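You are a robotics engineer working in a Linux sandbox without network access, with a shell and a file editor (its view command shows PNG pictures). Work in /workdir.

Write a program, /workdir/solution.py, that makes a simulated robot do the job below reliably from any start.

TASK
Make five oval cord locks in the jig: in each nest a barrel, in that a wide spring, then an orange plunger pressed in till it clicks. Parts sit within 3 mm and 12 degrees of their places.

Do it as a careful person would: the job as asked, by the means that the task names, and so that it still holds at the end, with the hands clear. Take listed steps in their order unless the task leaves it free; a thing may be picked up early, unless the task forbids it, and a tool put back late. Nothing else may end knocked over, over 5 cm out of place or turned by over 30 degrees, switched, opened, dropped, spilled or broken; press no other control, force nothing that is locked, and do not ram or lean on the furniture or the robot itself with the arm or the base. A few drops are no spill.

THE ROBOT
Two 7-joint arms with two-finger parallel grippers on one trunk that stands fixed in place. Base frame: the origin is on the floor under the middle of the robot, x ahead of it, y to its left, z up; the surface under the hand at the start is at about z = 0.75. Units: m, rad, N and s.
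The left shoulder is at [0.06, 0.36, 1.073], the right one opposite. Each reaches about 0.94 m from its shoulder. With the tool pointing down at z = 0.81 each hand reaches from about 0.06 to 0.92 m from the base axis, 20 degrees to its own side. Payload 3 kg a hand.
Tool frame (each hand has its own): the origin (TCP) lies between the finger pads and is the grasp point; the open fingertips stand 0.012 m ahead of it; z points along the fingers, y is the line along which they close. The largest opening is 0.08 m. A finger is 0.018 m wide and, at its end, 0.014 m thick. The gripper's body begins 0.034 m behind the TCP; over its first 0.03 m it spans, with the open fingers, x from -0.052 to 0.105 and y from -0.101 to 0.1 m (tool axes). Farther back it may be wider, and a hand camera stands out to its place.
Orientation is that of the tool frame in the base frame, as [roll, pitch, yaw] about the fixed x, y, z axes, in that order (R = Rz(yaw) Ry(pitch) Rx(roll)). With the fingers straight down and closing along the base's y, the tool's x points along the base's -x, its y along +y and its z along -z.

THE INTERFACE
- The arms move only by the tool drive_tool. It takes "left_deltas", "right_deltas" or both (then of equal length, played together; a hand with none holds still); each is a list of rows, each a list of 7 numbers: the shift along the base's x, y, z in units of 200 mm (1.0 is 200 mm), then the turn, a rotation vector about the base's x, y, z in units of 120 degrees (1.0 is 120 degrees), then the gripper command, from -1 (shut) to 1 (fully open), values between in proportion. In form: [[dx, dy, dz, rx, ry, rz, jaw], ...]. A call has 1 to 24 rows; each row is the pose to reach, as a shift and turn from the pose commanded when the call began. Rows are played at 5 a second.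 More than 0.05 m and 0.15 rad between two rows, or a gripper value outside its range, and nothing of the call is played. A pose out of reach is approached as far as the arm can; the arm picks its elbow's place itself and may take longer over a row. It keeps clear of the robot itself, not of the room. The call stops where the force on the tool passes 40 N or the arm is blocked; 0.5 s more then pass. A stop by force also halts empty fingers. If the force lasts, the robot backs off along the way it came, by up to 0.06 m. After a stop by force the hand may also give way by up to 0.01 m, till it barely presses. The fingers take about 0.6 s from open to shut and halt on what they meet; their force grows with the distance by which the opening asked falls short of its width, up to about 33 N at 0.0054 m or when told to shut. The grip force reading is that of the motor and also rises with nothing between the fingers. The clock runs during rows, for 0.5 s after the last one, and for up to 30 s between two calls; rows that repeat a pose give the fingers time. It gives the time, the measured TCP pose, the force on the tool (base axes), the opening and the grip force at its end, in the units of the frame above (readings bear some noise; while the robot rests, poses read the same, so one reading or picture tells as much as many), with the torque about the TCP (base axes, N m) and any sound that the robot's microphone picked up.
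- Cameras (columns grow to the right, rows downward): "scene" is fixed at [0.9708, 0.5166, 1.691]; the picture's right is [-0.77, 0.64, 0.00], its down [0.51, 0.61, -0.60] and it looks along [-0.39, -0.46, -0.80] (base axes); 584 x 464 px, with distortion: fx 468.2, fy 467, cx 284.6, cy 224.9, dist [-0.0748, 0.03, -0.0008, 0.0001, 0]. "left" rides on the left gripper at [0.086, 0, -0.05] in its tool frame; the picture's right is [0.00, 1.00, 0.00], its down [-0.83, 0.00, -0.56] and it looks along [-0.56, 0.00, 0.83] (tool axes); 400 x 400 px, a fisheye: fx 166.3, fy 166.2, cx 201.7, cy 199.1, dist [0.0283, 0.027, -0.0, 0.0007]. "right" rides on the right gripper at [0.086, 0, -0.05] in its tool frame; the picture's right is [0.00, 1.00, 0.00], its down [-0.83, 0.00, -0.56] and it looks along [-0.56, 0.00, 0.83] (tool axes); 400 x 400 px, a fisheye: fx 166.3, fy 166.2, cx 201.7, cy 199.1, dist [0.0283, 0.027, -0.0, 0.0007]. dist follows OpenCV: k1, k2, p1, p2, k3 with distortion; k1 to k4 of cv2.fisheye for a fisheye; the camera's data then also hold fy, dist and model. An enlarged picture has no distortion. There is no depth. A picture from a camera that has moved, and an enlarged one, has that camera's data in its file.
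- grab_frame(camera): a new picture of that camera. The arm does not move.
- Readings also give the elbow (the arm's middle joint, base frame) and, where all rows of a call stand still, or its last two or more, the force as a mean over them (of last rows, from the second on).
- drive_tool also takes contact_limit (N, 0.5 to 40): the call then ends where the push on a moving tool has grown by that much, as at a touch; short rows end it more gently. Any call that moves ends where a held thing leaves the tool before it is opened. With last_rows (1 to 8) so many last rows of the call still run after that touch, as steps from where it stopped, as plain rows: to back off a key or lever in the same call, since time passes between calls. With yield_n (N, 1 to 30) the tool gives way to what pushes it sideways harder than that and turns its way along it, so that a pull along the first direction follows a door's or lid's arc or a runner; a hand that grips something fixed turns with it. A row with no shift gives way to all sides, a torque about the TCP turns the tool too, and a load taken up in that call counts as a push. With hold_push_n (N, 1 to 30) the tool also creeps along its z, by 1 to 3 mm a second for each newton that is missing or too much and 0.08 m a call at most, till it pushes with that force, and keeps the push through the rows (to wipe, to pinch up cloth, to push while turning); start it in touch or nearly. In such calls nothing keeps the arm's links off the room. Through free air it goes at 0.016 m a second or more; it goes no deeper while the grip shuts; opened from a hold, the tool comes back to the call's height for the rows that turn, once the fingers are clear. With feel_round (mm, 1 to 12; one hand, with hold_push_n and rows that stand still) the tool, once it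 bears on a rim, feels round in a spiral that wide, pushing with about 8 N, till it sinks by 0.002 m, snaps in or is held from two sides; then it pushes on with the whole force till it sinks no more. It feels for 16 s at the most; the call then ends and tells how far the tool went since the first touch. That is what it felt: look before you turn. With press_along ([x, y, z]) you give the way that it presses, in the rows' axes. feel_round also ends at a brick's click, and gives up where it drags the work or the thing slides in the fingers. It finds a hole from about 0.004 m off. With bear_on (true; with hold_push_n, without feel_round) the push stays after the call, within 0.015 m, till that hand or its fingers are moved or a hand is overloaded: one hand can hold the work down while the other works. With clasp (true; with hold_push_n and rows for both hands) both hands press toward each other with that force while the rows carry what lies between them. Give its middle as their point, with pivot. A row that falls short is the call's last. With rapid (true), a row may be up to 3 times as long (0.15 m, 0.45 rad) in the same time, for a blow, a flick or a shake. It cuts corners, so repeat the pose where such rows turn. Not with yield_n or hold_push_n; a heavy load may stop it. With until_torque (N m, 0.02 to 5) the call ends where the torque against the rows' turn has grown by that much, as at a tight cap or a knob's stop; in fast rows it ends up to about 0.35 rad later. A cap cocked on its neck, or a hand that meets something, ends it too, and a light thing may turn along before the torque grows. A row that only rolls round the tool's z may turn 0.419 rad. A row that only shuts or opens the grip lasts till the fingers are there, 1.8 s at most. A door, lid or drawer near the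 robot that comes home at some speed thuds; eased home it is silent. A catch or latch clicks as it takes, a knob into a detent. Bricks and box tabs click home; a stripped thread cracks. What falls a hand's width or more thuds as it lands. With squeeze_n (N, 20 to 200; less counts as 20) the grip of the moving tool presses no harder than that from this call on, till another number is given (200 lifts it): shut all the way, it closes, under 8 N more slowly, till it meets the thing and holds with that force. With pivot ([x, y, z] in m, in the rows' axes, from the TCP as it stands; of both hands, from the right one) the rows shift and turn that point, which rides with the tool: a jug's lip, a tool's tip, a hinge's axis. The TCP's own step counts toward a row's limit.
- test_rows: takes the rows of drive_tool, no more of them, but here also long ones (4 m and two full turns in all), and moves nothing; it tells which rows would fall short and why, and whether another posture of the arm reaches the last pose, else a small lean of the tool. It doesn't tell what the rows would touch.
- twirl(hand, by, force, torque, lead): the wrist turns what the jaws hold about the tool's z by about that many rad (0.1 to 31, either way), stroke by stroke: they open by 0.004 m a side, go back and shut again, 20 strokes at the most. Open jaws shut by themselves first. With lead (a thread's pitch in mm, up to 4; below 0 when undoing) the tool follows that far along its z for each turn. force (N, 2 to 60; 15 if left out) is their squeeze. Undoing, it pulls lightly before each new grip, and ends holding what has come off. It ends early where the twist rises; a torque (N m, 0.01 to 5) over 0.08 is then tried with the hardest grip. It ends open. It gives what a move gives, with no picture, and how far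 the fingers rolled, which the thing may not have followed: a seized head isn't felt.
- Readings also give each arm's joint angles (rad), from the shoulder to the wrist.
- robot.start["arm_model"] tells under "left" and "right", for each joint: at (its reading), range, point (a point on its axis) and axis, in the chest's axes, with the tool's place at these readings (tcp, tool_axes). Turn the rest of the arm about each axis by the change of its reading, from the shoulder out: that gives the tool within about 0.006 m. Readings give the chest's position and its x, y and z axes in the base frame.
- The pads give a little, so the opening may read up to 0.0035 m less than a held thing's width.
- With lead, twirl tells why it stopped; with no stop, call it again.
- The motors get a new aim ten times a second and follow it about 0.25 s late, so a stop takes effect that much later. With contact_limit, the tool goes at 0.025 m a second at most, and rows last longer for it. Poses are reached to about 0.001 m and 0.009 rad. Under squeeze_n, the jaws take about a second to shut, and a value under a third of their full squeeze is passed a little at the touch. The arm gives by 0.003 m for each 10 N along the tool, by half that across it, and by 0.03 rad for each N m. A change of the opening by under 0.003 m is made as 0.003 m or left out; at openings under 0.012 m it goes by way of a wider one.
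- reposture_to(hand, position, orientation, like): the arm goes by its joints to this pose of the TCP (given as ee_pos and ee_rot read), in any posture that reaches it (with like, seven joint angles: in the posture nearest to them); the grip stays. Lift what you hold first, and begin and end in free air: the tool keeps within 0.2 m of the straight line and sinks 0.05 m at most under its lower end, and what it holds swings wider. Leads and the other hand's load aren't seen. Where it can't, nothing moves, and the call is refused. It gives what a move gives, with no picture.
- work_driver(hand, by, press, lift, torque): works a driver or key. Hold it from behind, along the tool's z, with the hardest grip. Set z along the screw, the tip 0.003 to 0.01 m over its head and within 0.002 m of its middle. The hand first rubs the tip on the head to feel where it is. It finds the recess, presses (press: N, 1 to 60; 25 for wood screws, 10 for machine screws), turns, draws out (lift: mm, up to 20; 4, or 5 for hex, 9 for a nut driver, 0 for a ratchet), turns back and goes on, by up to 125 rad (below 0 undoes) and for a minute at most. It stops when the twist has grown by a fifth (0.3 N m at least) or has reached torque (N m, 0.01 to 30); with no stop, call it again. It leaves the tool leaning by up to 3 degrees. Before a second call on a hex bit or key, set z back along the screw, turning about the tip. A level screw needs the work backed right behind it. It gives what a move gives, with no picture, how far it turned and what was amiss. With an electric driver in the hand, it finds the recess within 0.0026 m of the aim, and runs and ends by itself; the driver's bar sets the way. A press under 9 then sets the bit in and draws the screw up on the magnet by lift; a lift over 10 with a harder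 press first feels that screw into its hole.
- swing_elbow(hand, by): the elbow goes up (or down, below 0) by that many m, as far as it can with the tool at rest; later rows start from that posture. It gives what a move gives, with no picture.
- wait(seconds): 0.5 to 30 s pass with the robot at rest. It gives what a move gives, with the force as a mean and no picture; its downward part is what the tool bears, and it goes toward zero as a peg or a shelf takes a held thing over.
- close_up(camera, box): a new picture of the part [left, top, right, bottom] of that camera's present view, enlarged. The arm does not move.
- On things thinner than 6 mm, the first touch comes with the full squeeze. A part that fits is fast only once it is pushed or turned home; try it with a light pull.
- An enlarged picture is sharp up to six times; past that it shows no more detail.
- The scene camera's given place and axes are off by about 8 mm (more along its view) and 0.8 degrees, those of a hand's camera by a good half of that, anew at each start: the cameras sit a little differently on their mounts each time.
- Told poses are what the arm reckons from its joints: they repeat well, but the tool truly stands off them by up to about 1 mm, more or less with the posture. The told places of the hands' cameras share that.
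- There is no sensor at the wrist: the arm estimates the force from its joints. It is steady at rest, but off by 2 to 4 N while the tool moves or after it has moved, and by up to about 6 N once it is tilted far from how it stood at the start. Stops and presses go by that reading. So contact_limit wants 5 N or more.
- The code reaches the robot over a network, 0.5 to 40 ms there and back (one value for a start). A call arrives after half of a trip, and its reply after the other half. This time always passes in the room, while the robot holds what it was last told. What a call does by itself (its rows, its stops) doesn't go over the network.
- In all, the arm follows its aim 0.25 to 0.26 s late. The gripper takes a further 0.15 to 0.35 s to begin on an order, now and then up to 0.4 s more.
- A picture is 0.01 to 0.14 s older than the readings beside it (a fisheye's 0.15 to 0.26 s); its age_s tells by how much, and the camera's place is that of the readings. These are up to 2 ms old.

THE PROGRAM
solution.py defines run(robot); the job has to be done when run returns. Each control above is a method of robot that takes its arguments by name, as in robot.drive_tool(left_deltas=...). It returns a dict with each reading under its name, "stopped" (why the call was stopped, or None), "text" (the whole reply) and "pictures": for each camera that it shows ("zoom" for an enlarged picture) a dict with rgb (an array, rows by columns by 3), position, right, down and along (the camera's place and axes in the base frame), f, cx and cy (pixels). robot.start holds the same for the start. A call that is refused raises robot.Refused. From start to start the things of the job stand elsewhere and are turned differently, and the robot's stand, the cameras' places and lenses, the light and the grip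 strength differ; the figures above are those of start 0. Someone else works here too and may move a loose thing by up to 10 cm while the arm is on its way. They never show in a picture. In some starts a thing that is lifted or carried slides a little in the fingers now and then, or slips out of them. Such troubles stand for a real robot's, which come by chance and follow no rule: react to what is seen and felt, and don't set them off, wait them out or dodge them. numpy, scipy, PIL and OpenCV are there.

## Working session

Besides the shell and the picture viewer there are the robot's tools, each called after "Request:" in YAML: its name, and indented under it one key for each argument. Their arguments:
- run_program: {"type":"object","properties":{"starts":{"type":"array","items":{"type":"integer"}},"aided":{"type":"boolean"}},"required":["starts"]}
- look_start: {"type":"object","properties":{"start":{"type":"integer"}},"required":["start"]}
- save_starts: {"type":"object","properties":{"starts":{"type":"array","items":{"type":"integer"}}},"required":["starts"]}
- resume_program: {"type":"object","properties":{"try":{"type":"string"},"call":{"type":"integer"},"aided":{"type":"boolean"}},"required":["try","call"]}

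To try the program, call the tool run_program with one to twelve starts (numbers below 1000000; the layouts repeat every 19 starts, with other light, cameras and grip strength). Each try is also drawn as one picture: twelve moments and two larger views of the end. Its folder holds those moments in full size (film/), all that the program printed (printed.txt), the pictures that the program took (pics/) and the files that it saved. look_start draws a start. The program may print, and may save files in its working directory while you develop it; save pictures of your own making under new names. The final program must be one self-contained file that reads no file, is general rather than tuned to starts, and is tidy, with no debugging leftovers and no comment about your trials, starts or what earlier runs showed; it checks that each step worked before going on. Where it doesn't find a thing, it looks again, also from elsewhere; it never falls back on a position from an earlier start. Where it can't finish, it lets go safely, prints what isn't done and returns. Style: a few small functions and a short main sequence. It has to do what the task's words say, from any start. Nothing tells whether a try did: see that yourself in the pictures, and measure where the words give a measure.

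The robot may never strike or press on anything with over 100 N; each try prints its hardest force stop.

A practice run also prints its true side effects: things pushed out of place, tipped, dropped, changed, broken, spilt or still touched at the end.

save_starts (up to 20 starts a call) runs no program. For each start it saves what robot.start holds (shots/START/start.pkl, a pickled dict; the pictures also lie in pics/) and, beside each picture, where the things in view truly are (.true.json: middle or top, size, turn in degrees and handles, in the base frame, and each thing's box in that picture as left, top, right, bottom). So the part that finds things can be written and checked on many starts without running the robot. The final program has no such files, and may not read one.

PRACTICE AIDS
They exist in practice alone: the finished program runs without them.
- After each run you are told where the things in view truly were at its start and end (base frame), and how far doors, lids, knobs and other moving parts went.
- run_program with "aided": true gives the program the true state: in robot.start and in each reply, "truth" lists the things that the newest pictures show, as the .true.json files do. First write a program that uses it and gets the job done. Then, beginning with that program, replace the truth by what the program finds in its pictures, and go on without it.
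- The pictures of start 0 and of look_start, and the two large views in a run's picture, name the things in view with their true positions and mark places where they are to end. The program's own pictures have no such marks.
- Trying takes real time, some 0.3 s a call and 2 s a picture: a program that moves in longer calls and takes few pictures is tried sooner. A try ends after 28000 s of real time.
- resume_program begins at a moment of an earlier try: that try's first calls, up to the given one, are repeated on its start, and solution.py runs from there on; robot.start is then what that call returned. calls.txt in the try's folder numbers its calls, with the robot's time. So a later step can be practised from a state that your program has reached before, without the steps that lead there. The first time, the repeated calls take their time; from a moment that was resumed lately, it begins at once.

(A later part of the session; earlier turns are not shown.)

```bash
cd /workdir && cat src/c_*.py src/d_*.py src/e_*.py
```

```text
# ---------------------------------------------------------------- finding parts

LOOSE = (20, 20, 9, 9, 9, 20)  # slack of a fit that the pictures alone decide
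LEVEL = (9, 9, 0.3, 0.3, 0.3, 20)  # slack of a fit whose height and uprightness are known
SEEN = 0.4  # least agreement of a real thing


@dataclass(eq=False)
class Part:
    shape: object
    at: np.ndarray
    score: float = 1.0

    @property
    def place(self):
        return self.at[:3, 3]

    @property
    def points(self):
        return apply(self.at, np.vstack([ring(r * self.shape.flat, r, (0, 0, z), 16)[:, :3]
                                         for z, r in zip(self.shape.z, self.shape.r)]))


@cache
def resting(shape, tilt, yaw, spin=0):
    """The pose of a part that stands (tilt 0 or 180) or lies (90) on the origin."""
    at = pose((0, 0, 0), yaw, 85 if shape is PLUNGER and tilt == 90 else tilt, spin)
    return shifted(at, -UP * Part(shape, at).points[:, 2].min())


def colour_share(shape, view, points):
    return 1.0 if shape is SPRING else view.sample(view.colours[shape.colour], points).mean()


def rough_fit(shape, view, spot, reach):
    """The best of all the ways in which the shape may rest near a spot."""
    ways = [*product([90], range(0, 360, 15), (0, 130, 230)), *product((0, 180), range(0, 180, 30))]
    guesses = slide(shape, view, [shifted(resting(shape, *way), spot) for way in ways], reach, 6, 1.0)
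    at, score = best_fit(shape, [view], slide(shape, view, guesses, 2, 3), LOOSE, reach=2)
    core = (Part(shape, at).points + at[:3, 3]) / 2
    return Part(shape, at, score * min(1, 0.3 + colour_share(shape, view, core)))


def close_fit(shape, views, guesses, slack, reach=4, normal=UP):
    """The exact pose near one of the guesses, whatever its spin, and its agreement."""
    spins = range(0, 360, 30) if shape is SPRING else range(-90, 90, 10)
    spun = [at @ pose(spin=spin) for at in guesses for spin in spins]
    at, score = best_fit(shape, views, slide(shape, views[-1], spun, reach, 8, 0.4, normal), slack)
    if shape is SPRING:
        at = at @ pose(spin=bearing(guesses[0][:3, 0] @ at[:3, :3]))
    return at, score


def busy_spots(view, spots):
    """The spots round which the picture has edges in several directions."""
    scale = view.scale(view.hit(np.array(view.blue.shape) / 2, spots[0]))
    field = np.dstack([view.directions, norm(view.directions, axis=2)])
    field = cv2.GaussianBlur(field * (field[..., 2:] > 0.5), (0, 0), 5 * scale)
    busy = cv2.dilate(field[..., 2] - norm(field[..., :2], axis=2), np.ones((int(24 * scale),) * 2))
    return spots[view.shows(view.project(spots)) & (view.sample(busy, spots + 8 * UP) > 0.06)]


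def distinct(parts):
    """Of sightings that overlap, keep the best."""
    kept = []
    for part in sorted(parts, key=lambda p: -p.score):
        if all(norm((part.place - p.place)[:2]) > 0.8 * (part.shape.r.max() + p.shape.r.max()) for p in kept):
            kept.append(part)
    return kept

# ---------------------------------------------------------------- the workplace

TABLE = 750.0
JIG_HEIGHT = 30.7


def box(x0, x1, y0, y1, z=0):
    return np.array([(x0, y0, z), (x1, y0, z), (x1, y1, z), (x0, y1, z)], float)


# The fixed things of the workplace, as their tops in the frame of the jig's top.
FIXTURES = {"board": box(-175, 55, -320, 320, -22),
            "jig": JIG_CORNERS,
            "dish rim": ring(86, 86, (-50, 225, -13.5))[:, :3],
            "dish floor": ring(76, 76, (-50, 225, -19.8))[:, :3],
            "bowl": ring(110, 110, (150, 465, 25))[:, :3],
            "stock box": [(46, -290, 110), (66, 88, 110), (415, 70, 110), (395, -305, 110)],
            "leaflet": [(-160, -445, 235), (330, -325, 235), (330, -900, 235), (-160, -900, 235)]}
SEARCH_AREA = box(-220, 110, -365, 425)
SET_DOWN_AREA = box(-150, -70, -200, 120)


class Bench:
    """Where the jig stands, which parts lie about or are fitted, and how high everything is."""
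    ORIGIN = np.array([0, -1000])

    def __init__(self):
        self.jig, self.loose, self.nests = None, [], {y: [] for y in NESTS}
        self.floor = np.full((2000, 1400), TABLE, np.float32)

    def lay_out(self, jig):
        self.jig, self.floor[:] = jig, jig[2, 3] - JIG_HEIGHT
        for top in FIXTURES.values():
            self.paint(self.floor, apply(jig, top))

    def paint(self, heights, points):
        hull = cv2.convexHull(np.rint(points[:, :2] - self.ORIGIN).astype(np.int32))
        cv2.fillConvexPoly(heights, hull, points[:, 2].max())

    def heights(self, margin, without=None):
        """A map of the tops of all things, each grown sideways by a margin."""
        tops = np.zeros_like(self.floor)
        for part in sum(self.nests.values(), self.loose):
            if part is not without and part.points[:, 2].max() > self.under(tops, part.place):
                self.paint(tops, part.points)
        disc = cv2.getStructuringElement(cv2.MORPH_ELLIPSE, (2 * margin + 1,) * 2)
        return cv2.dilate(np.maximum(tops, self.floor), disc)

    def under(self, heights, points):
        x, y = np.moveaxis((points[..., :2] - self.ORIGIN + 0.5).astype(int), -1, 0)
        return heights[y.clip(0, len(heights) - 1), x.clip(0, heights.shape[1] - 1)]

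    def gaps(self, heights, tools, hand):
        """For each tool pose, how far the hand's points stay above the heights."""
        points = hand @ tools[:, :3, :3].transpose(0, 2, 1) + tools[:, None, :3, 3]
        return (points[..., 2] - self.under(heights, points)).min(1)

    def spots(self, area, step):
        """Points on the floor, in a grid over an area of the jig's frame."""
        (x0, y0, _), (x1, y1, _) = area.min(0), area.max(0) + 1
        points = apply(self.jig, list(product(np.arange(x0, x1, step), np.arange(y0, y1, step), [0])))
        return np.c_[points[:, :2], self.under(self.floor, points)]

    def note(self, view):
        """Replace what is known about the loose parts in a picture by what it shows."""
        spots = self.spots(SEARCH_AREA, 30)
        around = np.array(list(product(range(-15, 16, 5), range(-15, 16, 5), [10])))
        found = [rough_fit(shape, view, spot, 17)
                 for spot in busy_spots(view, spots[spots[:, 2] < self.jig[2, 3] + 1])
                 for shape in (BARREL, SPRING, PLUNGER) if colour_share(shape, view, spot + around) > 0.05]
        nests = apply(self.jig, [(0, y, 0) for y in NESTS])
        found = [p for p in found if p.score > SEEN and view.shows(view.project(p.points)).all()
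                 and norm((nests - p.place)[:, :2], axis=1).min() > 8]
        self.loose = distinct(found + [p for p in self.loose
                                       if not view.shows(view.project(p.points), 25).all()])

# ---------------------------------------------------------------- the arms


class Mishap(Exception):
    """A step did not go as it should."""


def tool_pose(place, yaw=0.0, lean=0.0):
    """Fingers down; a lean above 0 tips them forward and lowers the hand's camera."""
    return pose(place, yaw, 180 - lean)


def slab(profile, y0, y1, step):
    """Points on a line of (x, z) corners that is drawn out along y."""
    corners = np.array(profile, float)
    line = np.vstack([np.linspace(a, b, int(norm(a - b) / step) + 2) for a, b in pairwise(corners)])
    return np.array([(x, y, z) for x, z in line for y in np.linspace(y0, y1, (y1 - y0) // step + 2)])


# The hand's underside in tool axes; for a finger, y is counted from the face of the opened pad.
FINGER = np.vstack([slab([(-9, -6), (-9, 12), (9, 12), (9, -6)], -4, 14, 5),
                    slab([(-10, -14), (-9, -8), (9, -8), (10, -14)], 8, 18, 11),
                    slab([(-11, -37), (-10, -18), (10, -18), (11, -37)], 12, 26, 9)])
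HAND = np.vstack([slab([(-30, -90), (-19, -36), (19, -36), (30, -90)], -101, 101, 15),
                  slab([(-53, -90), (-53, -48), (-29, -48)], -45, 45, 15),
                  slab([(30, -80), (75, -66), (97, -52), (112, -73), (80, -110)], -22, 22, 12),
                  slab([(-55, -270), (-55, -90), (55, -90), (55, -270)], -55, 55, 25)])
PLAY = 7  # how much wider than a part the fingers open


def fingers(opening):
    return np.vstack([(FINGER + [0, opening / 2, 0]) * [1, side, 1] for side in (1, -1)])


class Arm:
    def __init__(self, robot, side, bench):
        self.robot, self.side, self.bench, self.reading = robot, side, bench, robot.start
        self.other, self.parked, self.opening = None, False, 80
        model, self.lens = robot.start["arm_model"][side], robot.start["pictures"][side]
        self.shoulder = 1000 * (np.array(robot.start["chest position"]) + model["point"][0])
        self.wrist_middle = np.degrees(np.mean(model["range"][6]))
        self.home = tool_pose([380, 1.17 * self.shoulder[1], TABLE + 300])
        camera = pose(1000 * np.array(self.lens["position"]))
        axes = np.transpose([self.lens[axis] for axis in ("right", "down", "along")])
        camera[:3, :3] = Rotation.from_matrix(axes).as_matrix()
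        self.mount = inv(self.tool) @ camera

    @property
    def tool(self):
        at = pose(1000 * np.array(self.reading[self.side + "_ee_pos"]))
        at[:3, :3] = Rotation.from_euler("xyz", self.reading[self.side + "_ee_rot"]).as_matrix()
        return at

    @property
    def width(self):
        return 1000 * self.reading[self.side + "_grip_width"]

    @property
    def holding(self):
        return self.opening == 0 and self.width > 5

    def yaw(self, tools):
        """The easiest yaw at the tools' places, and how far they are twisted from it."""
        easiest = bearing((tools[..., :3, 3] - self.shoulder).T) - self.wrist_middle
        return easiest, (bearing(tools[..., :3, 1].T) + 90 - easiest) % 360 - 180

    def strain(self, tools):
        """How awkward tool poses are; infinite where they are clearly out of reach."""
        along = tools[..., :3, 2]
        wrist = tools[..., :3, 3] - 207 * along - self.shoulder
        stretch = np.hypot(norm(np.cross(wrist, along), axis=-1) - 88, (wrist * along).sum(-1))
        twist = abs(self.yaw(tools)[1])
        cost = 4 * (1 + along[..., 2]) + (stretch / 700) ** 20 + (twist / 150) ** 4
        return np.where((stretch < 708) & (twist < 170), cost, np.inf)

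    def rows(self, tools):
        steps = (difference(tool, self.tool) for tool in tools)
        return {self.side + "_deltas": [np.r_[shift / 200, turn / 120, self.opening / 40 - 1].tolist()
                                        for shift, turn in steps]}

    def play(self, tools, **options):
        """Move through tool poses; tell why the arm stopped, if it did."""
        for first in range(0, len(tools), 20):
            self.reading = self.robot.drive_tool(**self.rows(tools[first:first + 20]), **options)
            if self.reading["stopped"]:
                return self.reading["stopped"]
        return None

    def grip(self, opening):
        self.opening = opening
        self.play([self.tool] * 5)

    def route(self, start, goal):
        """Tool poses that lead up, across and down to a goal, clear of everything."""
        twist = sum(self.yaw(goal)) - sum(self.yaw(start))
        shift, tip = difference(turned(goal, -twist * UP), start)
        count = int(max(norm(shift) / 40, np.hypot(twist, norm(tip)) / 7)) + 2
        way = np.array([turned(turned(shifted(start, s * shift), s * tip), s * twist * UP)
                        for s in np.linspace(0, 1, count)])
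        hand = np.vstack([HAND, fingers(self.width), fingers(self.opening) + 18 * UP * self.holding])
        safe = (way[:, 2, 3] - self.bench.gaps(self.bench.heights(6), way, hand)).max() + 8
        way[:, 2, 3] = way[:, 2, 3].clip(safe)
        return [*straight(start, way[0], 25), *way, *straight(way[-1], goal, 25)]

    def can_visit(self, goals):
        legs = [self.route(*leg) for leg in pairwise([self.tool, *goals])]
        tools = [leg[k] for leg in legs for k in np.linspace(1, len(leg) - 1, 24 // len(legs)).astype(int)]
        return "every row is in reach" in self.robot.test_rows(**self.rows(tools))["text"]

    def follow(self, tools):
        stopped = self.play([*tools, *[tools[-1]] * 3])
        shift, turn = difference(tools[-1], self.tool)
        if stopped or norm(shift) > 4 or norm(turn) > 3:
            raise Mishap(f"the {self.side} hand did not arrive: {stopped or 'out of reach'}")

    def travel(self, goal):
        if goal is not self.home:
            self.other.park()
        self.parked = False
        self.follow(self.route(self.tool, goal))

    def park(self):
        if not self.parked:
            self.travel(self.home)
            self.parked = True

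    def lift(self, height):
        self.play(straight(self.tool, shifted(self.tool, height * UP), 10))

    def lower(self, goal, step, force=6):
        """Go down to a goal unless something is in the way; tell how much is left."""
        self.play(straight(self.tool, goal, step), contact_limit=force)
        return self.tool[2, 3] - goal[2, 3]

    def look(self, point, radius):
        """An enlarged picture of the surroundings of a point."""
        camera = self.tool @ self.mount
        seen, lens = apply(inv(camera), point), self.lens
        angle = np.arccos(unit(seen)[2])
        middle = unit(seen[:2]) * lens["f"] * angle * np.polyval([*lens["dist"][::-1], 1], angle ** 2)
        half = int(np.clip(lens["f"] * np.arctan(radius / norm(seen)), 34, 150))
        u, v = np.clip(middle + [lens["cx"], lens["cy"]], half, len(lens["rgb"]) - half).astype(int).tolist()
        reply = self.robot.close_up(camera=self.side, box=[u - half, v - half, u + half, v + half])
        zoom = reply["pictures"]["zoom"]
        return View(zoom["rgb"], camera, zoom["f"], (zoom["cx"], zoom["cy"]))

    def watch(self, point, radius, offset):
        """Look at a point with the hand at an offset from it, or as near to that as it can be."""
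        tool = tool_pose(point + offset)
        while self.strain(tool) > 0.9:
            tool = shifted(tool, 10 * unit((self.shoulder - tool[:3, 3]) * [1, 1, 0]))
        gap = self.bench.gaps(self.bench.heights(10), tool[None], np.vstack([HAND, fingers(80)]))[0]
        self.opening = 80
        self.travel(shifted(tool, max(0, 12 - gap) * UP))
        return self.look(point, radius)

    def calibrate(self):
        """Learn how the camera really sits from how it sees the open fingers against the board."""
        for y in (0, 80, -80, 160):
            self.travel(tool_pose(apply(self.bench.jig, (-150, y + self.shoulder[1] / 5, 55))))
            tool, camera = self.tool, self.tool @ self.mount
            views = [self.look(apply(tool, (0, side * 48, -2)), 26) for side in (1, -1)]
            guesses = [shifted(tool, depth * camera[:3, 2]) for depth in np.arange(-12, 13, 1.5)]
            guesses = [at for view in views for at in slide(FINGERS, view, guesses, 16, 17, 0.5, camera[:3, 2])]
            seen, score = best_fit(FINGERS, views, guesses, (9, 9, 9, 1, 1, 1))
            if score > 0.55:
                self.mount = inv(refine(FINGERS, views, seen, LOOSE, reach=0.4)) @ camera
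                return
        raise Mishap(f"the {self.side} camera does not show the fingers")


def straight(start, goal, step):
    shift, turn = difference(goal, start)
    count = int(max(norm(shift) / step, norm(turn) / 7)) + 1
    return [turned(shifted(start, s * shift), s * turn) for s in np.arange(count + 1) / count]


def nearest_arm(arms, point):
    """The arm on that side; near the middle, the one that is at work."""
    return min(arms, key=lambda arm: norm(point - arm.shoulder) + 40 * arm.parked)
```

```bash
cd /workdir && cat src/f_*.py src/g_*.py devtail.py
```

```text
# ---------------------------------------------------------------- choosing a grip

PAD_OFFSETS = np.array(list(product(range(-10, 11), [0], np.arange(22, -1, -1.0))))


def grips(part):
    """For each direction of the hand, the tool poses whose pads hold the part well; best first."""
    tilt = tilt_of(part.at)
    low, high, least = {BARREL: (-6, 14, 28), SPRING: (-7, 7, 9),
                        PLUNGER: (-12, -4, 15) if tilt > 150 else (6, 12, 12)}[part.shape]
    waist = apply(part.at, np.outer(np.arange(low, high + 1), UP))
    if 20 < tilt < 160:
        yaws = bearing(part.at[:3, 2]) + np.array([0, 180])
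    else:
        yaws = bearing(part.at[:3, 0]) + np.arange(0, 360, 15)
    for yaw, lean in product(yaws, range(-60, 61, 5)):
        tool = tool_pose(waist.mean(0), yaw, lean)
        on_pad = apply(inv(tool), waist) + PAD_OFFSETS[:, None] - 3 * UP
        hold = (9 - abs(on_pad).max(2)).clip(0, 3).sum(1) - 0.1 * abs(PAD_OFFSETS[:, 0])
        order = np.argsort(-hold.round(3), kind="stable")
        tools = np.repeat(tool[None], (hold >= least).sum(), 0)
        tools[:, :3, 3] -= PAD_OFFSETS[order[:len(tools)]] @ tool[:3, :3].T
        yield tools


@dataclass
class Move:
    arm: Arm
    tool: np.ndarray
    opening: float
    goal: np.ndarray


def plan(arms, part, goals):
    """The easiest way to bring a part to one of the (pose, cost) goals, or None."""
    bench, groups = arms[0].bench, list(grips(part))
    near, far = bench.heights(2, part), bench.heights(7, part)
    firsts = np.array([tools[0] for tools in groups])
    askew = 0 if part.shape is SPRING else 4 * np.sqrt(1.001 - (firsts[:, :3, 1] @ part.at[:3, 1]) ** 2)
    carries = [goal @ inv(part.at) for goal, _ in goals] + [np.eye(4)]
    costs = np.array([[arm.strain(firsts) + arm.strain(carry @ firsts) + askew + cost + 0.2 * arm.parked
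                       for carry, (_, cost) in zip(carries, goals)] for arm in arms])
    openings = np.ptp(part.points @ firsts[:, :3, 1].T, axis=0) + PLAY

    @cache
    def free(group, carry):
        tools = groups[group] if carry == -1 else free(group, -1)
        tools = tools[bench.gaps(far, carries[carry] @ tools, HAND) > 4]
        return tools[bench.gaps(near, carries[carry] @ tools, fingers(openings[group])) > 1.3]

    for _ in range(30):
        order = zip(*np.unravel_index(np.argsort(costs, axis=None)[:np.isfinite(costs).sum()], costs.shape))
        choice = next((c for c in order if len(free(c[2], c[1]))), None)
        if choice is None:
            break
        arm, carry, group = choice
        tool = free(group, carry)[0]
        if arms[arm].can_visit([tool, carries[carry] @ tool]):
            return Move(arms[arm], tool, openings[group], goals[carry][0])
        costs[choice] = np.inf
        costs[arm][:, firsts[:, :3, 1] @ tool[:3, 1] > 0.9] += 0.3
        costs[arm, carry] += 0.3
    return None


def set_down_goals(bench, shape):
    """Poses on free spots of the board from which a part is easy to take."""
    taken = np.uint8(bench.heights(0) < bench.jig[2, 3] + FIXTURES["board"][0, 2] + 1)
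    spots = bench.spots(SET_DOWN_AREA, 20)
    room = bench.under(cv2.distanceTransform(taken, cv2.DIST_L2, 3), spots)
    costs = (30 / room.clip(1)) ** 2 + (spots[:, 1] / 100) ** 2
    ways = [(90, yaw, 6 + abs(yaw - 180) / 30) for yaw in range(90, 271, 30)]
    if shape is not PLUNGER:
        ways += [(0, yaw, abs(np.sin(np.radians(yaw)))) for yaw in range(0, 360, 30)]
    return [(shifted(resting(shape, tilt, yaw), spots[k] + 0.5 * UP), costs[k] + cost)
            for k in np.argsort(costs)[:12:2] if room[k] > 20 for tilt, yaw, cost in ways]

# ---------------------------------------------------------------- the steps of the job

BARREL_SEAT = 4.8  # a seated barrel's middle above the jig's top
SEAT = {BARREL: 0, SPRING: -4.5, PLUNGER: 18}  # a fitted part's middle above the barrel's
RELEASE = {BARREL: 0.3, SPRING: 16, PLUNGER: 20}  # the same, where the fingers let go
DEPTH = {BARREL: 9.5, SPRING: 6, PLUNGER: 8.5}  # how deep the part is in its hole by then
SUNK = {BARREL: Sunk(BARREL, -BARREL_SEAT), PLUNGER: Sunk(PLUNGER, -3)}


def find_jig(arms):
    for arm, (x, y) in product(arms, [(600, 0), (660, 150), (520, 200)]):
        arm.travel(tool_pose((x, y * np.sign(arm.shoulder[1]), TABLE + 300)))
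        wide = arm.look(arm.tool[:3, 3] + [50, 0, -270], 330).from_above(200, 640)
        middle = wide.eye * [1, 1, 0] + [150, 0, TABLE + JIG_HEIGHT]
        guesses = slide(JIG, wide, [pose(middle, yaw) for yaw in range(-88, 90, 4)], 250, 3, 4)
        jig, score = best_fit(JIG, [wide], guesses, (90, 90, 0.1, 0.01, 0.01, 90), reach=8)
        if score > 0.3:
            views = [arm.watch(jig[:3, 3], 135, (-60, y, 270)) for y in (-70, 70)]
            jig, score = best_fit(JIG, views, slide(JIG, views[0], [jig], 20, 1, 1), (90, 90, 9, 0.01, 0.01, 90), reach=6)
            if score > SEEN:
                return jig
    raise Mishap("the jig was not found")


def set_up(arms, bench):
    """Find the jig, calibrate both cameras beside it, and measure it again with them."""
    bench.lay_out(find_jig(arms))
    for arm in arms:
        arm.calibrate()
    views = [arms[-1].watch(bench.jig[:3, 3], 130, (-40, y, 170)) for y in (-60, 60)]
    jig, score = best_fit(JIG, views, slide(JIG, views[0], [bench.jig], 20, 1, 1), (90, 90, 9, 0.01, 0.01, 90), reach=6)
    if score < SEEN:
        raise Mishap("the jig was lost from sight")
    bench.lay_out(jig)


def survey(arms, bench, offset):
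    """Look over the whole workplace for loose parts."""
    for y, x in product(np.linspace(330, -290, 5), (-145, 25)):
        point = apply(bench.jig, (x, y, -20))
        bench.note(nearest_arm(arms, point).watch(point, 110, offset))


def inspect(arm, part):
    """Look at a remembered part and its neighbours again, and measure how it rests now."""
    bench, shape, side = arm.bench, part.shape, np.sign(arm.shoulder[1])
    wide = arm.watch(part.place, 75, (30, -40 * side, 150))
    bench.loose.remove(part)
    bench.note(wide)
    part = min((p for p in bench.loose if p.shape is shape and norm(p.place - part.place) < 45),
               key=lambda p: norm(p.place - part.place), default=None)
    if part is None:
        raise Mishap(f"the {shape.name} is not where it was seen")
    close = arm.watch(part.place, 26, (10, 30 * side, 65))
    guesses = [refine(shape, [wide, close], at, LOOSE) for at in along_ray(shape, wide, close, part.at)]
    part.at, part.score = close_fit(shape, [wide, close], guesses + [at @ pose(tilt=180) for at in guesses], LOOSE)
    if part.score < SEEN:
        bench.loose.remove(part)
        raise Mishap(f"what looked like a {shape.name} is none")
    return part


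def along_ray(shape, first, second, at):
    """Poses that look the same as this one in the first view and match the second."""
    floor = at[:3, 3] * [1, 1, 0] + UP * Part(shape, at).points[:, 2].min()
    other = rough_fit(shape, second, floor, 10).at
    rays = np.transpose([at[:3, 3] - first.eye, second.eye - other[:3, 3]])
    place = first.eye + rays[:, 0] * np.linalg.lstsq(rays, second.eye - first.eye, rcond=None)[0][0]
    return [other, shifted(other, place - other[:3, 3]), shifted(at, place - at[:3, 3])]


def seat_of(bench, nest):
    """The pose of the barrel in a nest, as last seen or as it is to be."""
    return bench.nests[nest][0].at if bench.nests[nest] else bench.jig @ pose((0, nest, BARREL_SEAT))


def nest_goals(bench, shape, nests):
    ways = product(range(0, 360, 30), (0, 180)) if shape is SPRING else [(0, 0), (180, 0)]
    return [(seat_of(bench, nest) @ pose(RELEASE[shape] * UP, *way), 0.15 * rank)
            for way in ways for rank, nest in enumerate(nests)]


def pick(move, part):
    """Take a part up; give its pose in the tool's frame."""
    arm = move.arm
    arm.opening = move.opening
    arm.travel(shifted(move.tool, 32 * UP))
    at, score = close_fit(part.shape, [arm.look(part.place, 22)], [part.at], (9, 9, 0.2, 1, 1, 9))
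    if score < SEEN or norm(at[:3, 3] - part.place) > 3:
        raise Mishap(f"the {part.shape.name} has moved")
    if arm.lower(shifted(move.tool, at[:3, 3] - part.place), 3) > 1.5:
        raise Mishap(f"the fingers met something beside the {part.shape.name}")
    arm.grip(0)
    if abs(arm.width + PLAY - move.opening) > 5.5:
        raise Mishap(f"the fingers missed the {part.shape.name}")
    arm.bench.loose.remove(part)
    held = inv(arm.tool) @ at
    held[1, 3] = 0
    arm.lift(30)
    return held


def see_held(arm, shape, held):
    """Measure how a part sits in the fingers now."""
    if not arm.holding:
        raise Mishap(f"the {shape.name} slipped out of the fingers")
    tool = arm.tool
    at = tool @ held
    view = arm.look(at[:3, 3], 24)
    ray = unit(at[:3, 3] - view.eye)
    guesses = [turned(shifted(at, depth * ray), turn * tool[:3, 1])
               for depth, turn in product((0, -4, 4), (0, -12, 12))]
    at, score = close_fit(shape, [view], guesses, LOOSE, 7, ray)
    return inv(tool) @ at if score > SEEN else held


def see_seat(arm, nest, views):
    """Measure the empty nest, or the barrel in it, from one more place."""
    bench, seat = arm.bench, seat_of(arm.bench, nest)
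    views.append(arm.look(seat[:3, 3] + UP * (8 if bench.nests[nest] else -BARREL_SEAT), 24))
    shape = SUNK[BARREL] if bench.nests[nest] else NEST
    at, score = best_fit(shape, views, slide(shape, views[-1], [seat], 4, 1, 0.4),
                         (9, 9, 0.2, 0.01, 0.01, 0.3 if bench.nests[nest] else 0.01))
    if score < SEEN:
        raise Mishap("the nest does not look as it should")
    return at


def insert(move, shape, held, nest):
    """Line the held part up over its nest and lower it in, feeling round if it meets the rim."""
    arm, views = move.arm, []
    in_seat = inv(seat_of(arm.bench, nest)) @ move.goal
    arm.travel(shifted(move.goal @ inv(held), (DEPTH[shape] + 25) * UP))
    for _ in range(2):
        held = see_held(arm, shape, held)
        tool = see_seat(arm, nest, views) @ in_seat @ inv(held)
        arm.follow(straight(arm.tool, shifted(tool, (DEPTH[shape] + 4) * UP), 8))
    for x, y in [(0, 0), (1, 0), (-1, 0), (0, 1), (0, -1), (2, 0), (-2, 0)]:
        arm.follow(straight(arm.tool, shifted(tool, (x, y, DEPTH[shape] + 3)), 5))
        if arm.lower(shifted(tool, (x, y, 0)), 1) < DEPTH[shape] - 3.5:
            return
    raise Mishap(f"the {shape.name} does not go in")


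def set_down(arm, shape, held, goal):
    arm.travel(shifted(goal @ inv(held), 15 * UP))
    arm.lower(goal @ inv(see_held(arm, shape, held)), 1.5)


def let_go(arm):
    if arm.opening == 0:
        arm.grip(max(arm.width + PLAY - 1, 14))
    arm.lift(30)


def see_fitted(arm, shape, nest):
    """The part as it sits in a nest, or None."""
    seat = shifted(seat_of(arm.bench, nest), SEAT[shape] * UP)
    if shape is SPRING:
        arm.watch(seat[:3, 3] + 15 * UP, 15, (0, 0, 170))
        return Part(shape, seat)
    views = [arm.watch(seat[:3, 3] + 5 * UP, 24, (-35, y, 55)) for y in (-25, 25)]
    at, score = close_fit(SUNK[shape], views, [seat, shifted(seat, 4 * UP), shifted(seat, 8 * UP)], LOOSE)
    return Part(shape, at, score) if score > SEEN else None


def in_place(bench, part, nest):
    shift, turn = difference(part.at, bench.jig @ pose((0, nest, BARREL_SEAT + SEAT[part.shape])))
    return norm(shift) < 2.8 and norm(turn) < 7


def press(arms, plunger):
    """Press a plunger down with the shut fingers till it clicks."""
    head = apply(plunger.at, PLUNGER.z[-1] * UP)
    bench = arms[0].bench
    tools = np.array([tool_pose(head, yaw, lean) @ pose((-9 if lean else 0, 0, -12))
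                      for yaw, lean in product((0, -20, 20), range(0, 41, 5))])
    tools = tools[bench.gaps(bench.heights(7), tools, HAND) > 8]
    arm, tool = min(product(arms, tools), key=lambda way: way[0].strain(way[1]) + 0.3 * way[0].parked)
    arm.opening = 0
    arm.travel(shifted(tool, 10 * UP))
    for force in (20, 30, 38):
        arm.follow(straight(arm.tool, shifted(tool, 3 * UP), 5))
        arm.lower(shifted(tool, -20 * UP), 1, force)
        if "snap" in arm.reading["text"] or "click" in arm.reading["text"]:
            break
    else:
        print("no click")
    arm.lift(30)


def fit_one(arms, bench, part, nests):
    """Bring a part into one of the nests, or failing that to where it is easier to take."""
    shape = part.shape

    def choose(some_arms):
        return (plan(some_arms, part, nest_goals(bench, shape, nests))
                or plan(some_arms, part, set_down_goals(bench, shape)))

    part = inspect(nearest_arm(arms, part.place), part)
    move = choose(arms)
    if move is None:
        raise Mishap(f"no grip on the {shape.name} is free")
    nest = next((n for n in nests if norm((seat_of(bench, n) - move.goal)[:2, 3]) < 5), None)
    arm, held = move.arm, None
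    try:
        held = see_held(arm, shape, pick(move, part))
        if nest is None:
            set_down(arm, shape, held, move.goal)
        else:
            insert(move, shape, held, nest)
    except Mishap:
        if held is not None and arm.holding:
            set_down(arm, shape, held, part.at)
            bench.loose.append(part)
        raise
    finally:
        let_go(arm)
    if nest is None:
        bench.loose.append(Part(shape, move.goal))
        return
    part = see_fitted(arm, shape, nest)
    if part is None:
        raise Mishap(f"the {shape.name} is not in its nest")
    if not in_place(bench, part, nest):
        raise Mishap(f"the {shape.name} sits askew")
    bench.nests[nest].append(part)
    if shape is PLUNGER:
        press(arms, part)


def fill_nests(arms, bench, shape, layer):
    for attempt in range(20):
        nests = [nest for nest, parts in bench.nests.items() if len(parts) == layer]
        parts = sorted((p for p in bench.loose if p.shape is shape), key=lambda p: p.place[1])
        if not nests:
            return
        try:
            if parts:
                fit_one(arms, bench, parts[0], nests)
            else:
                survey(arms, bench, (20 * (attempt % 3) - 20, 30 * (attempt % 2), 170))
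        except Mishap as mishap:
            print(f"Trying again: {mishap}.")


def run(robot):
    bench = Bench()
    arms = right, left = Arm(robot, "right", bench), Arm(robot, "left", bench)
    right.other, left.other = left, right
    try:
        set_up(arms, bench)
        survey(arms, bench, (0, 0, 190))
        for layer, shape in enumerate((BARREL, SPRING, PLUNGER)):
            fill_nests(arms, bench, shape, layer)
    except (Mishap, robot.Refused) as mishap:
        print(f"Stopped: {mishap}.")
    for arm in arms:
        arm.park()

# ======== dev hooks
import pickle as _pk, time as _tm, traceback as _tb
np.set_printoptions(precision=1, suppress=True, linewidth=200)
_LOG=[]; _S=dict(truth=[],t=0,mis=0); _F=open('log.txt','w')
_N={'barrel':'oval barrel','spring':'wide spring','plunger':'oval plunger'}
def _p(*a): print('%6.1f'%_S['t'],*a,file=_F,flush=True)
def _name(sh):
    for n in ('BARREL','SPRING','PLUNGER','JIG','FINGERS','NEST'):
        if globals().get(n) is sh: return n
    return 'SUNK[%s]'%_name(sh.shape)
def _d(at): return '%s yaw %.0f tilt %.0f'%(at[:3,3],bearing(at[:3,1]),tilt_of(at))
def _err(sh,at):
    n=_N.get(getattr(getattr(sh,'shape',sh),'name',None)); T=[t for t in _S['truth'] if t['name']==n]
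    if not T: return ''
    t=min(T,key=lambda t:norm(np.array(t['centre'])*1e3-at[:3,3]))
    return 'err %s yaw %.0f tilt %.0f'%(at[:3,3]-np.array(t['centre'])*1e3,0 if 'spring' in n else (bearing(at[:3,1])-t['yaw']+90)%180-90,tilt_of(at)-t['tilt'])
class _Robot:
    def __init__(s,r): s._r=r
    def __getattr__(s,k):
        a=getattr(s._r,k)
        if k in('start','Refused'): return a
        def f(**kw):
            o=a(**kw); _S['t']=o.get('time_s',_S['t']); _S['truth']=o.get('truth') or _S['truth']
            if k=='test_rows':
                if 'every row' not in o['text']: _p('   test:',o['text'].replace('\n',' ')[:150])
            elif o.get('stopped'): _p('   STOP',o['stopped'][:110],[o[h+'_contact_force'] for h in('left','right') if h+'_deltas' in kw])
            for l in o['text'].split('\n'):
                if 'heard' in l: _p('   ',l)
            return o
        return f
def _wrap(owner,name,post=None,pre=None):
    g=globals()
    if owner is None and name not in g: return
    old=g[name] if owner is None else getattr(owner,name)
    def new(*a,**k):
        if pre: pre(*a,**k)
        t=_tm.process_time(); r=old(*a,**k); _S['dt']=_tm.process_time()-t
        if post: post(r,*a,**k)
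        return r
    if owner is None: g[name]=new
    else: setattr(owner,name,new)
def _look(v,arm,*a):
    import sys
    v.idx=len(_LOG); _LOG.append(dict(jpg=cv2.imencode('.png',v.rgb)[1],camera=v.camera,f=v.f,centre=v.centre,tool=arm.tool,side=arm.side,truth=_S['truth'],tag=sys._getframe(2).f_code.co_name+'/'+sys._getframe(3).f_code.co_name,fits=[],t=_S['t'],point=a[0]))
_wrap(Arm,'look',_look)
def _bf(r,sh,views,g,*a,**k):
    import sys
    if sys._getframe(2).f_code.co_name=='rough_fit': return
    for v in views:
        if hasattr(v,'idx'): _LOG[v.idx]['fits'].append((_name(sh),r[0],r[1]))
    i=getattr(views[-1],'idx',-1)
    _p('  fit #%d'%i,_LOG[i]['tag'].replace('/new','').replace('watch/',''),_name(sh),'%.2f'%r[1],_d(r[0]),_err(sh,r[0]))
_wrap(None,'best_fit',_bf)
def _note(r,b,v): _LOG[v.idx]['fits']+=[(_name(p.shape),p.at,p.score) for p in b.loose]
_wrap(Bench,'note',_note)
_wrap(None,'survey',lambda r,a,b,*x:_p('SURVEY cpu %.0f'%_S['dt'],' '.join('%s%.2f(%.0f,%.0f)'%(p.shape.name[0],p.score,*p.place[:2]) for p in sorted(b.loose,key=lambda p:p.shape.name))))
def _tl(t): return 'yaw %.0f lean %.0f'%((bearing(t[:3,1])+90)%360-180,np.degrees(np.arcsin(-t[2,0])))
def _plan(m,arms,part,goals,*a):
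    _p('PLAN',part.shape.name,'cpu %.1f'%_S['dt'],m and '%s %s -> %s %s held %s'%(m.arm.side,_tl(m.tool),_d(m.goal),_tl(m.goal@inv(part.at)@m.tool),(inv(m.tool)@part.at)[:3,3]))
_wrap(None,'plan',_plan)
_wrap(Arm,'lower',lambda r,arm,*a,**k:_p('  lower left %.1f'%r))
_wrap(Arm,'grip',lambda r,arm,o:_p('  grip %.1f -> %.1f'%(o,arm.width),np.array(arm.reading[arm.side+'_joint angles'])))
class _Abort(BaseException): pass
def _mi(s,*a):
    Exception.__init__(s,*a); _p('MISHAP',*a); _S['mis']+=1
    if _S['mis']>MAXMIS: raise _Abort()
Mishap.__init__=_mi
MAXMIS=6
_run=run
def run(robot):
    try: _run(_Robot(robot))
    except _Abort: print('aborted')
    except Exception: print(_tb.format_exc()[-900:]); _p(_tb.format_exc())
    _pk.dump(_LOG,open('log.pkl','wb')); print('time %.0f pics %d cpu %.0f'%(_S['t'],len(_LOG),_tm.process_time()))
```

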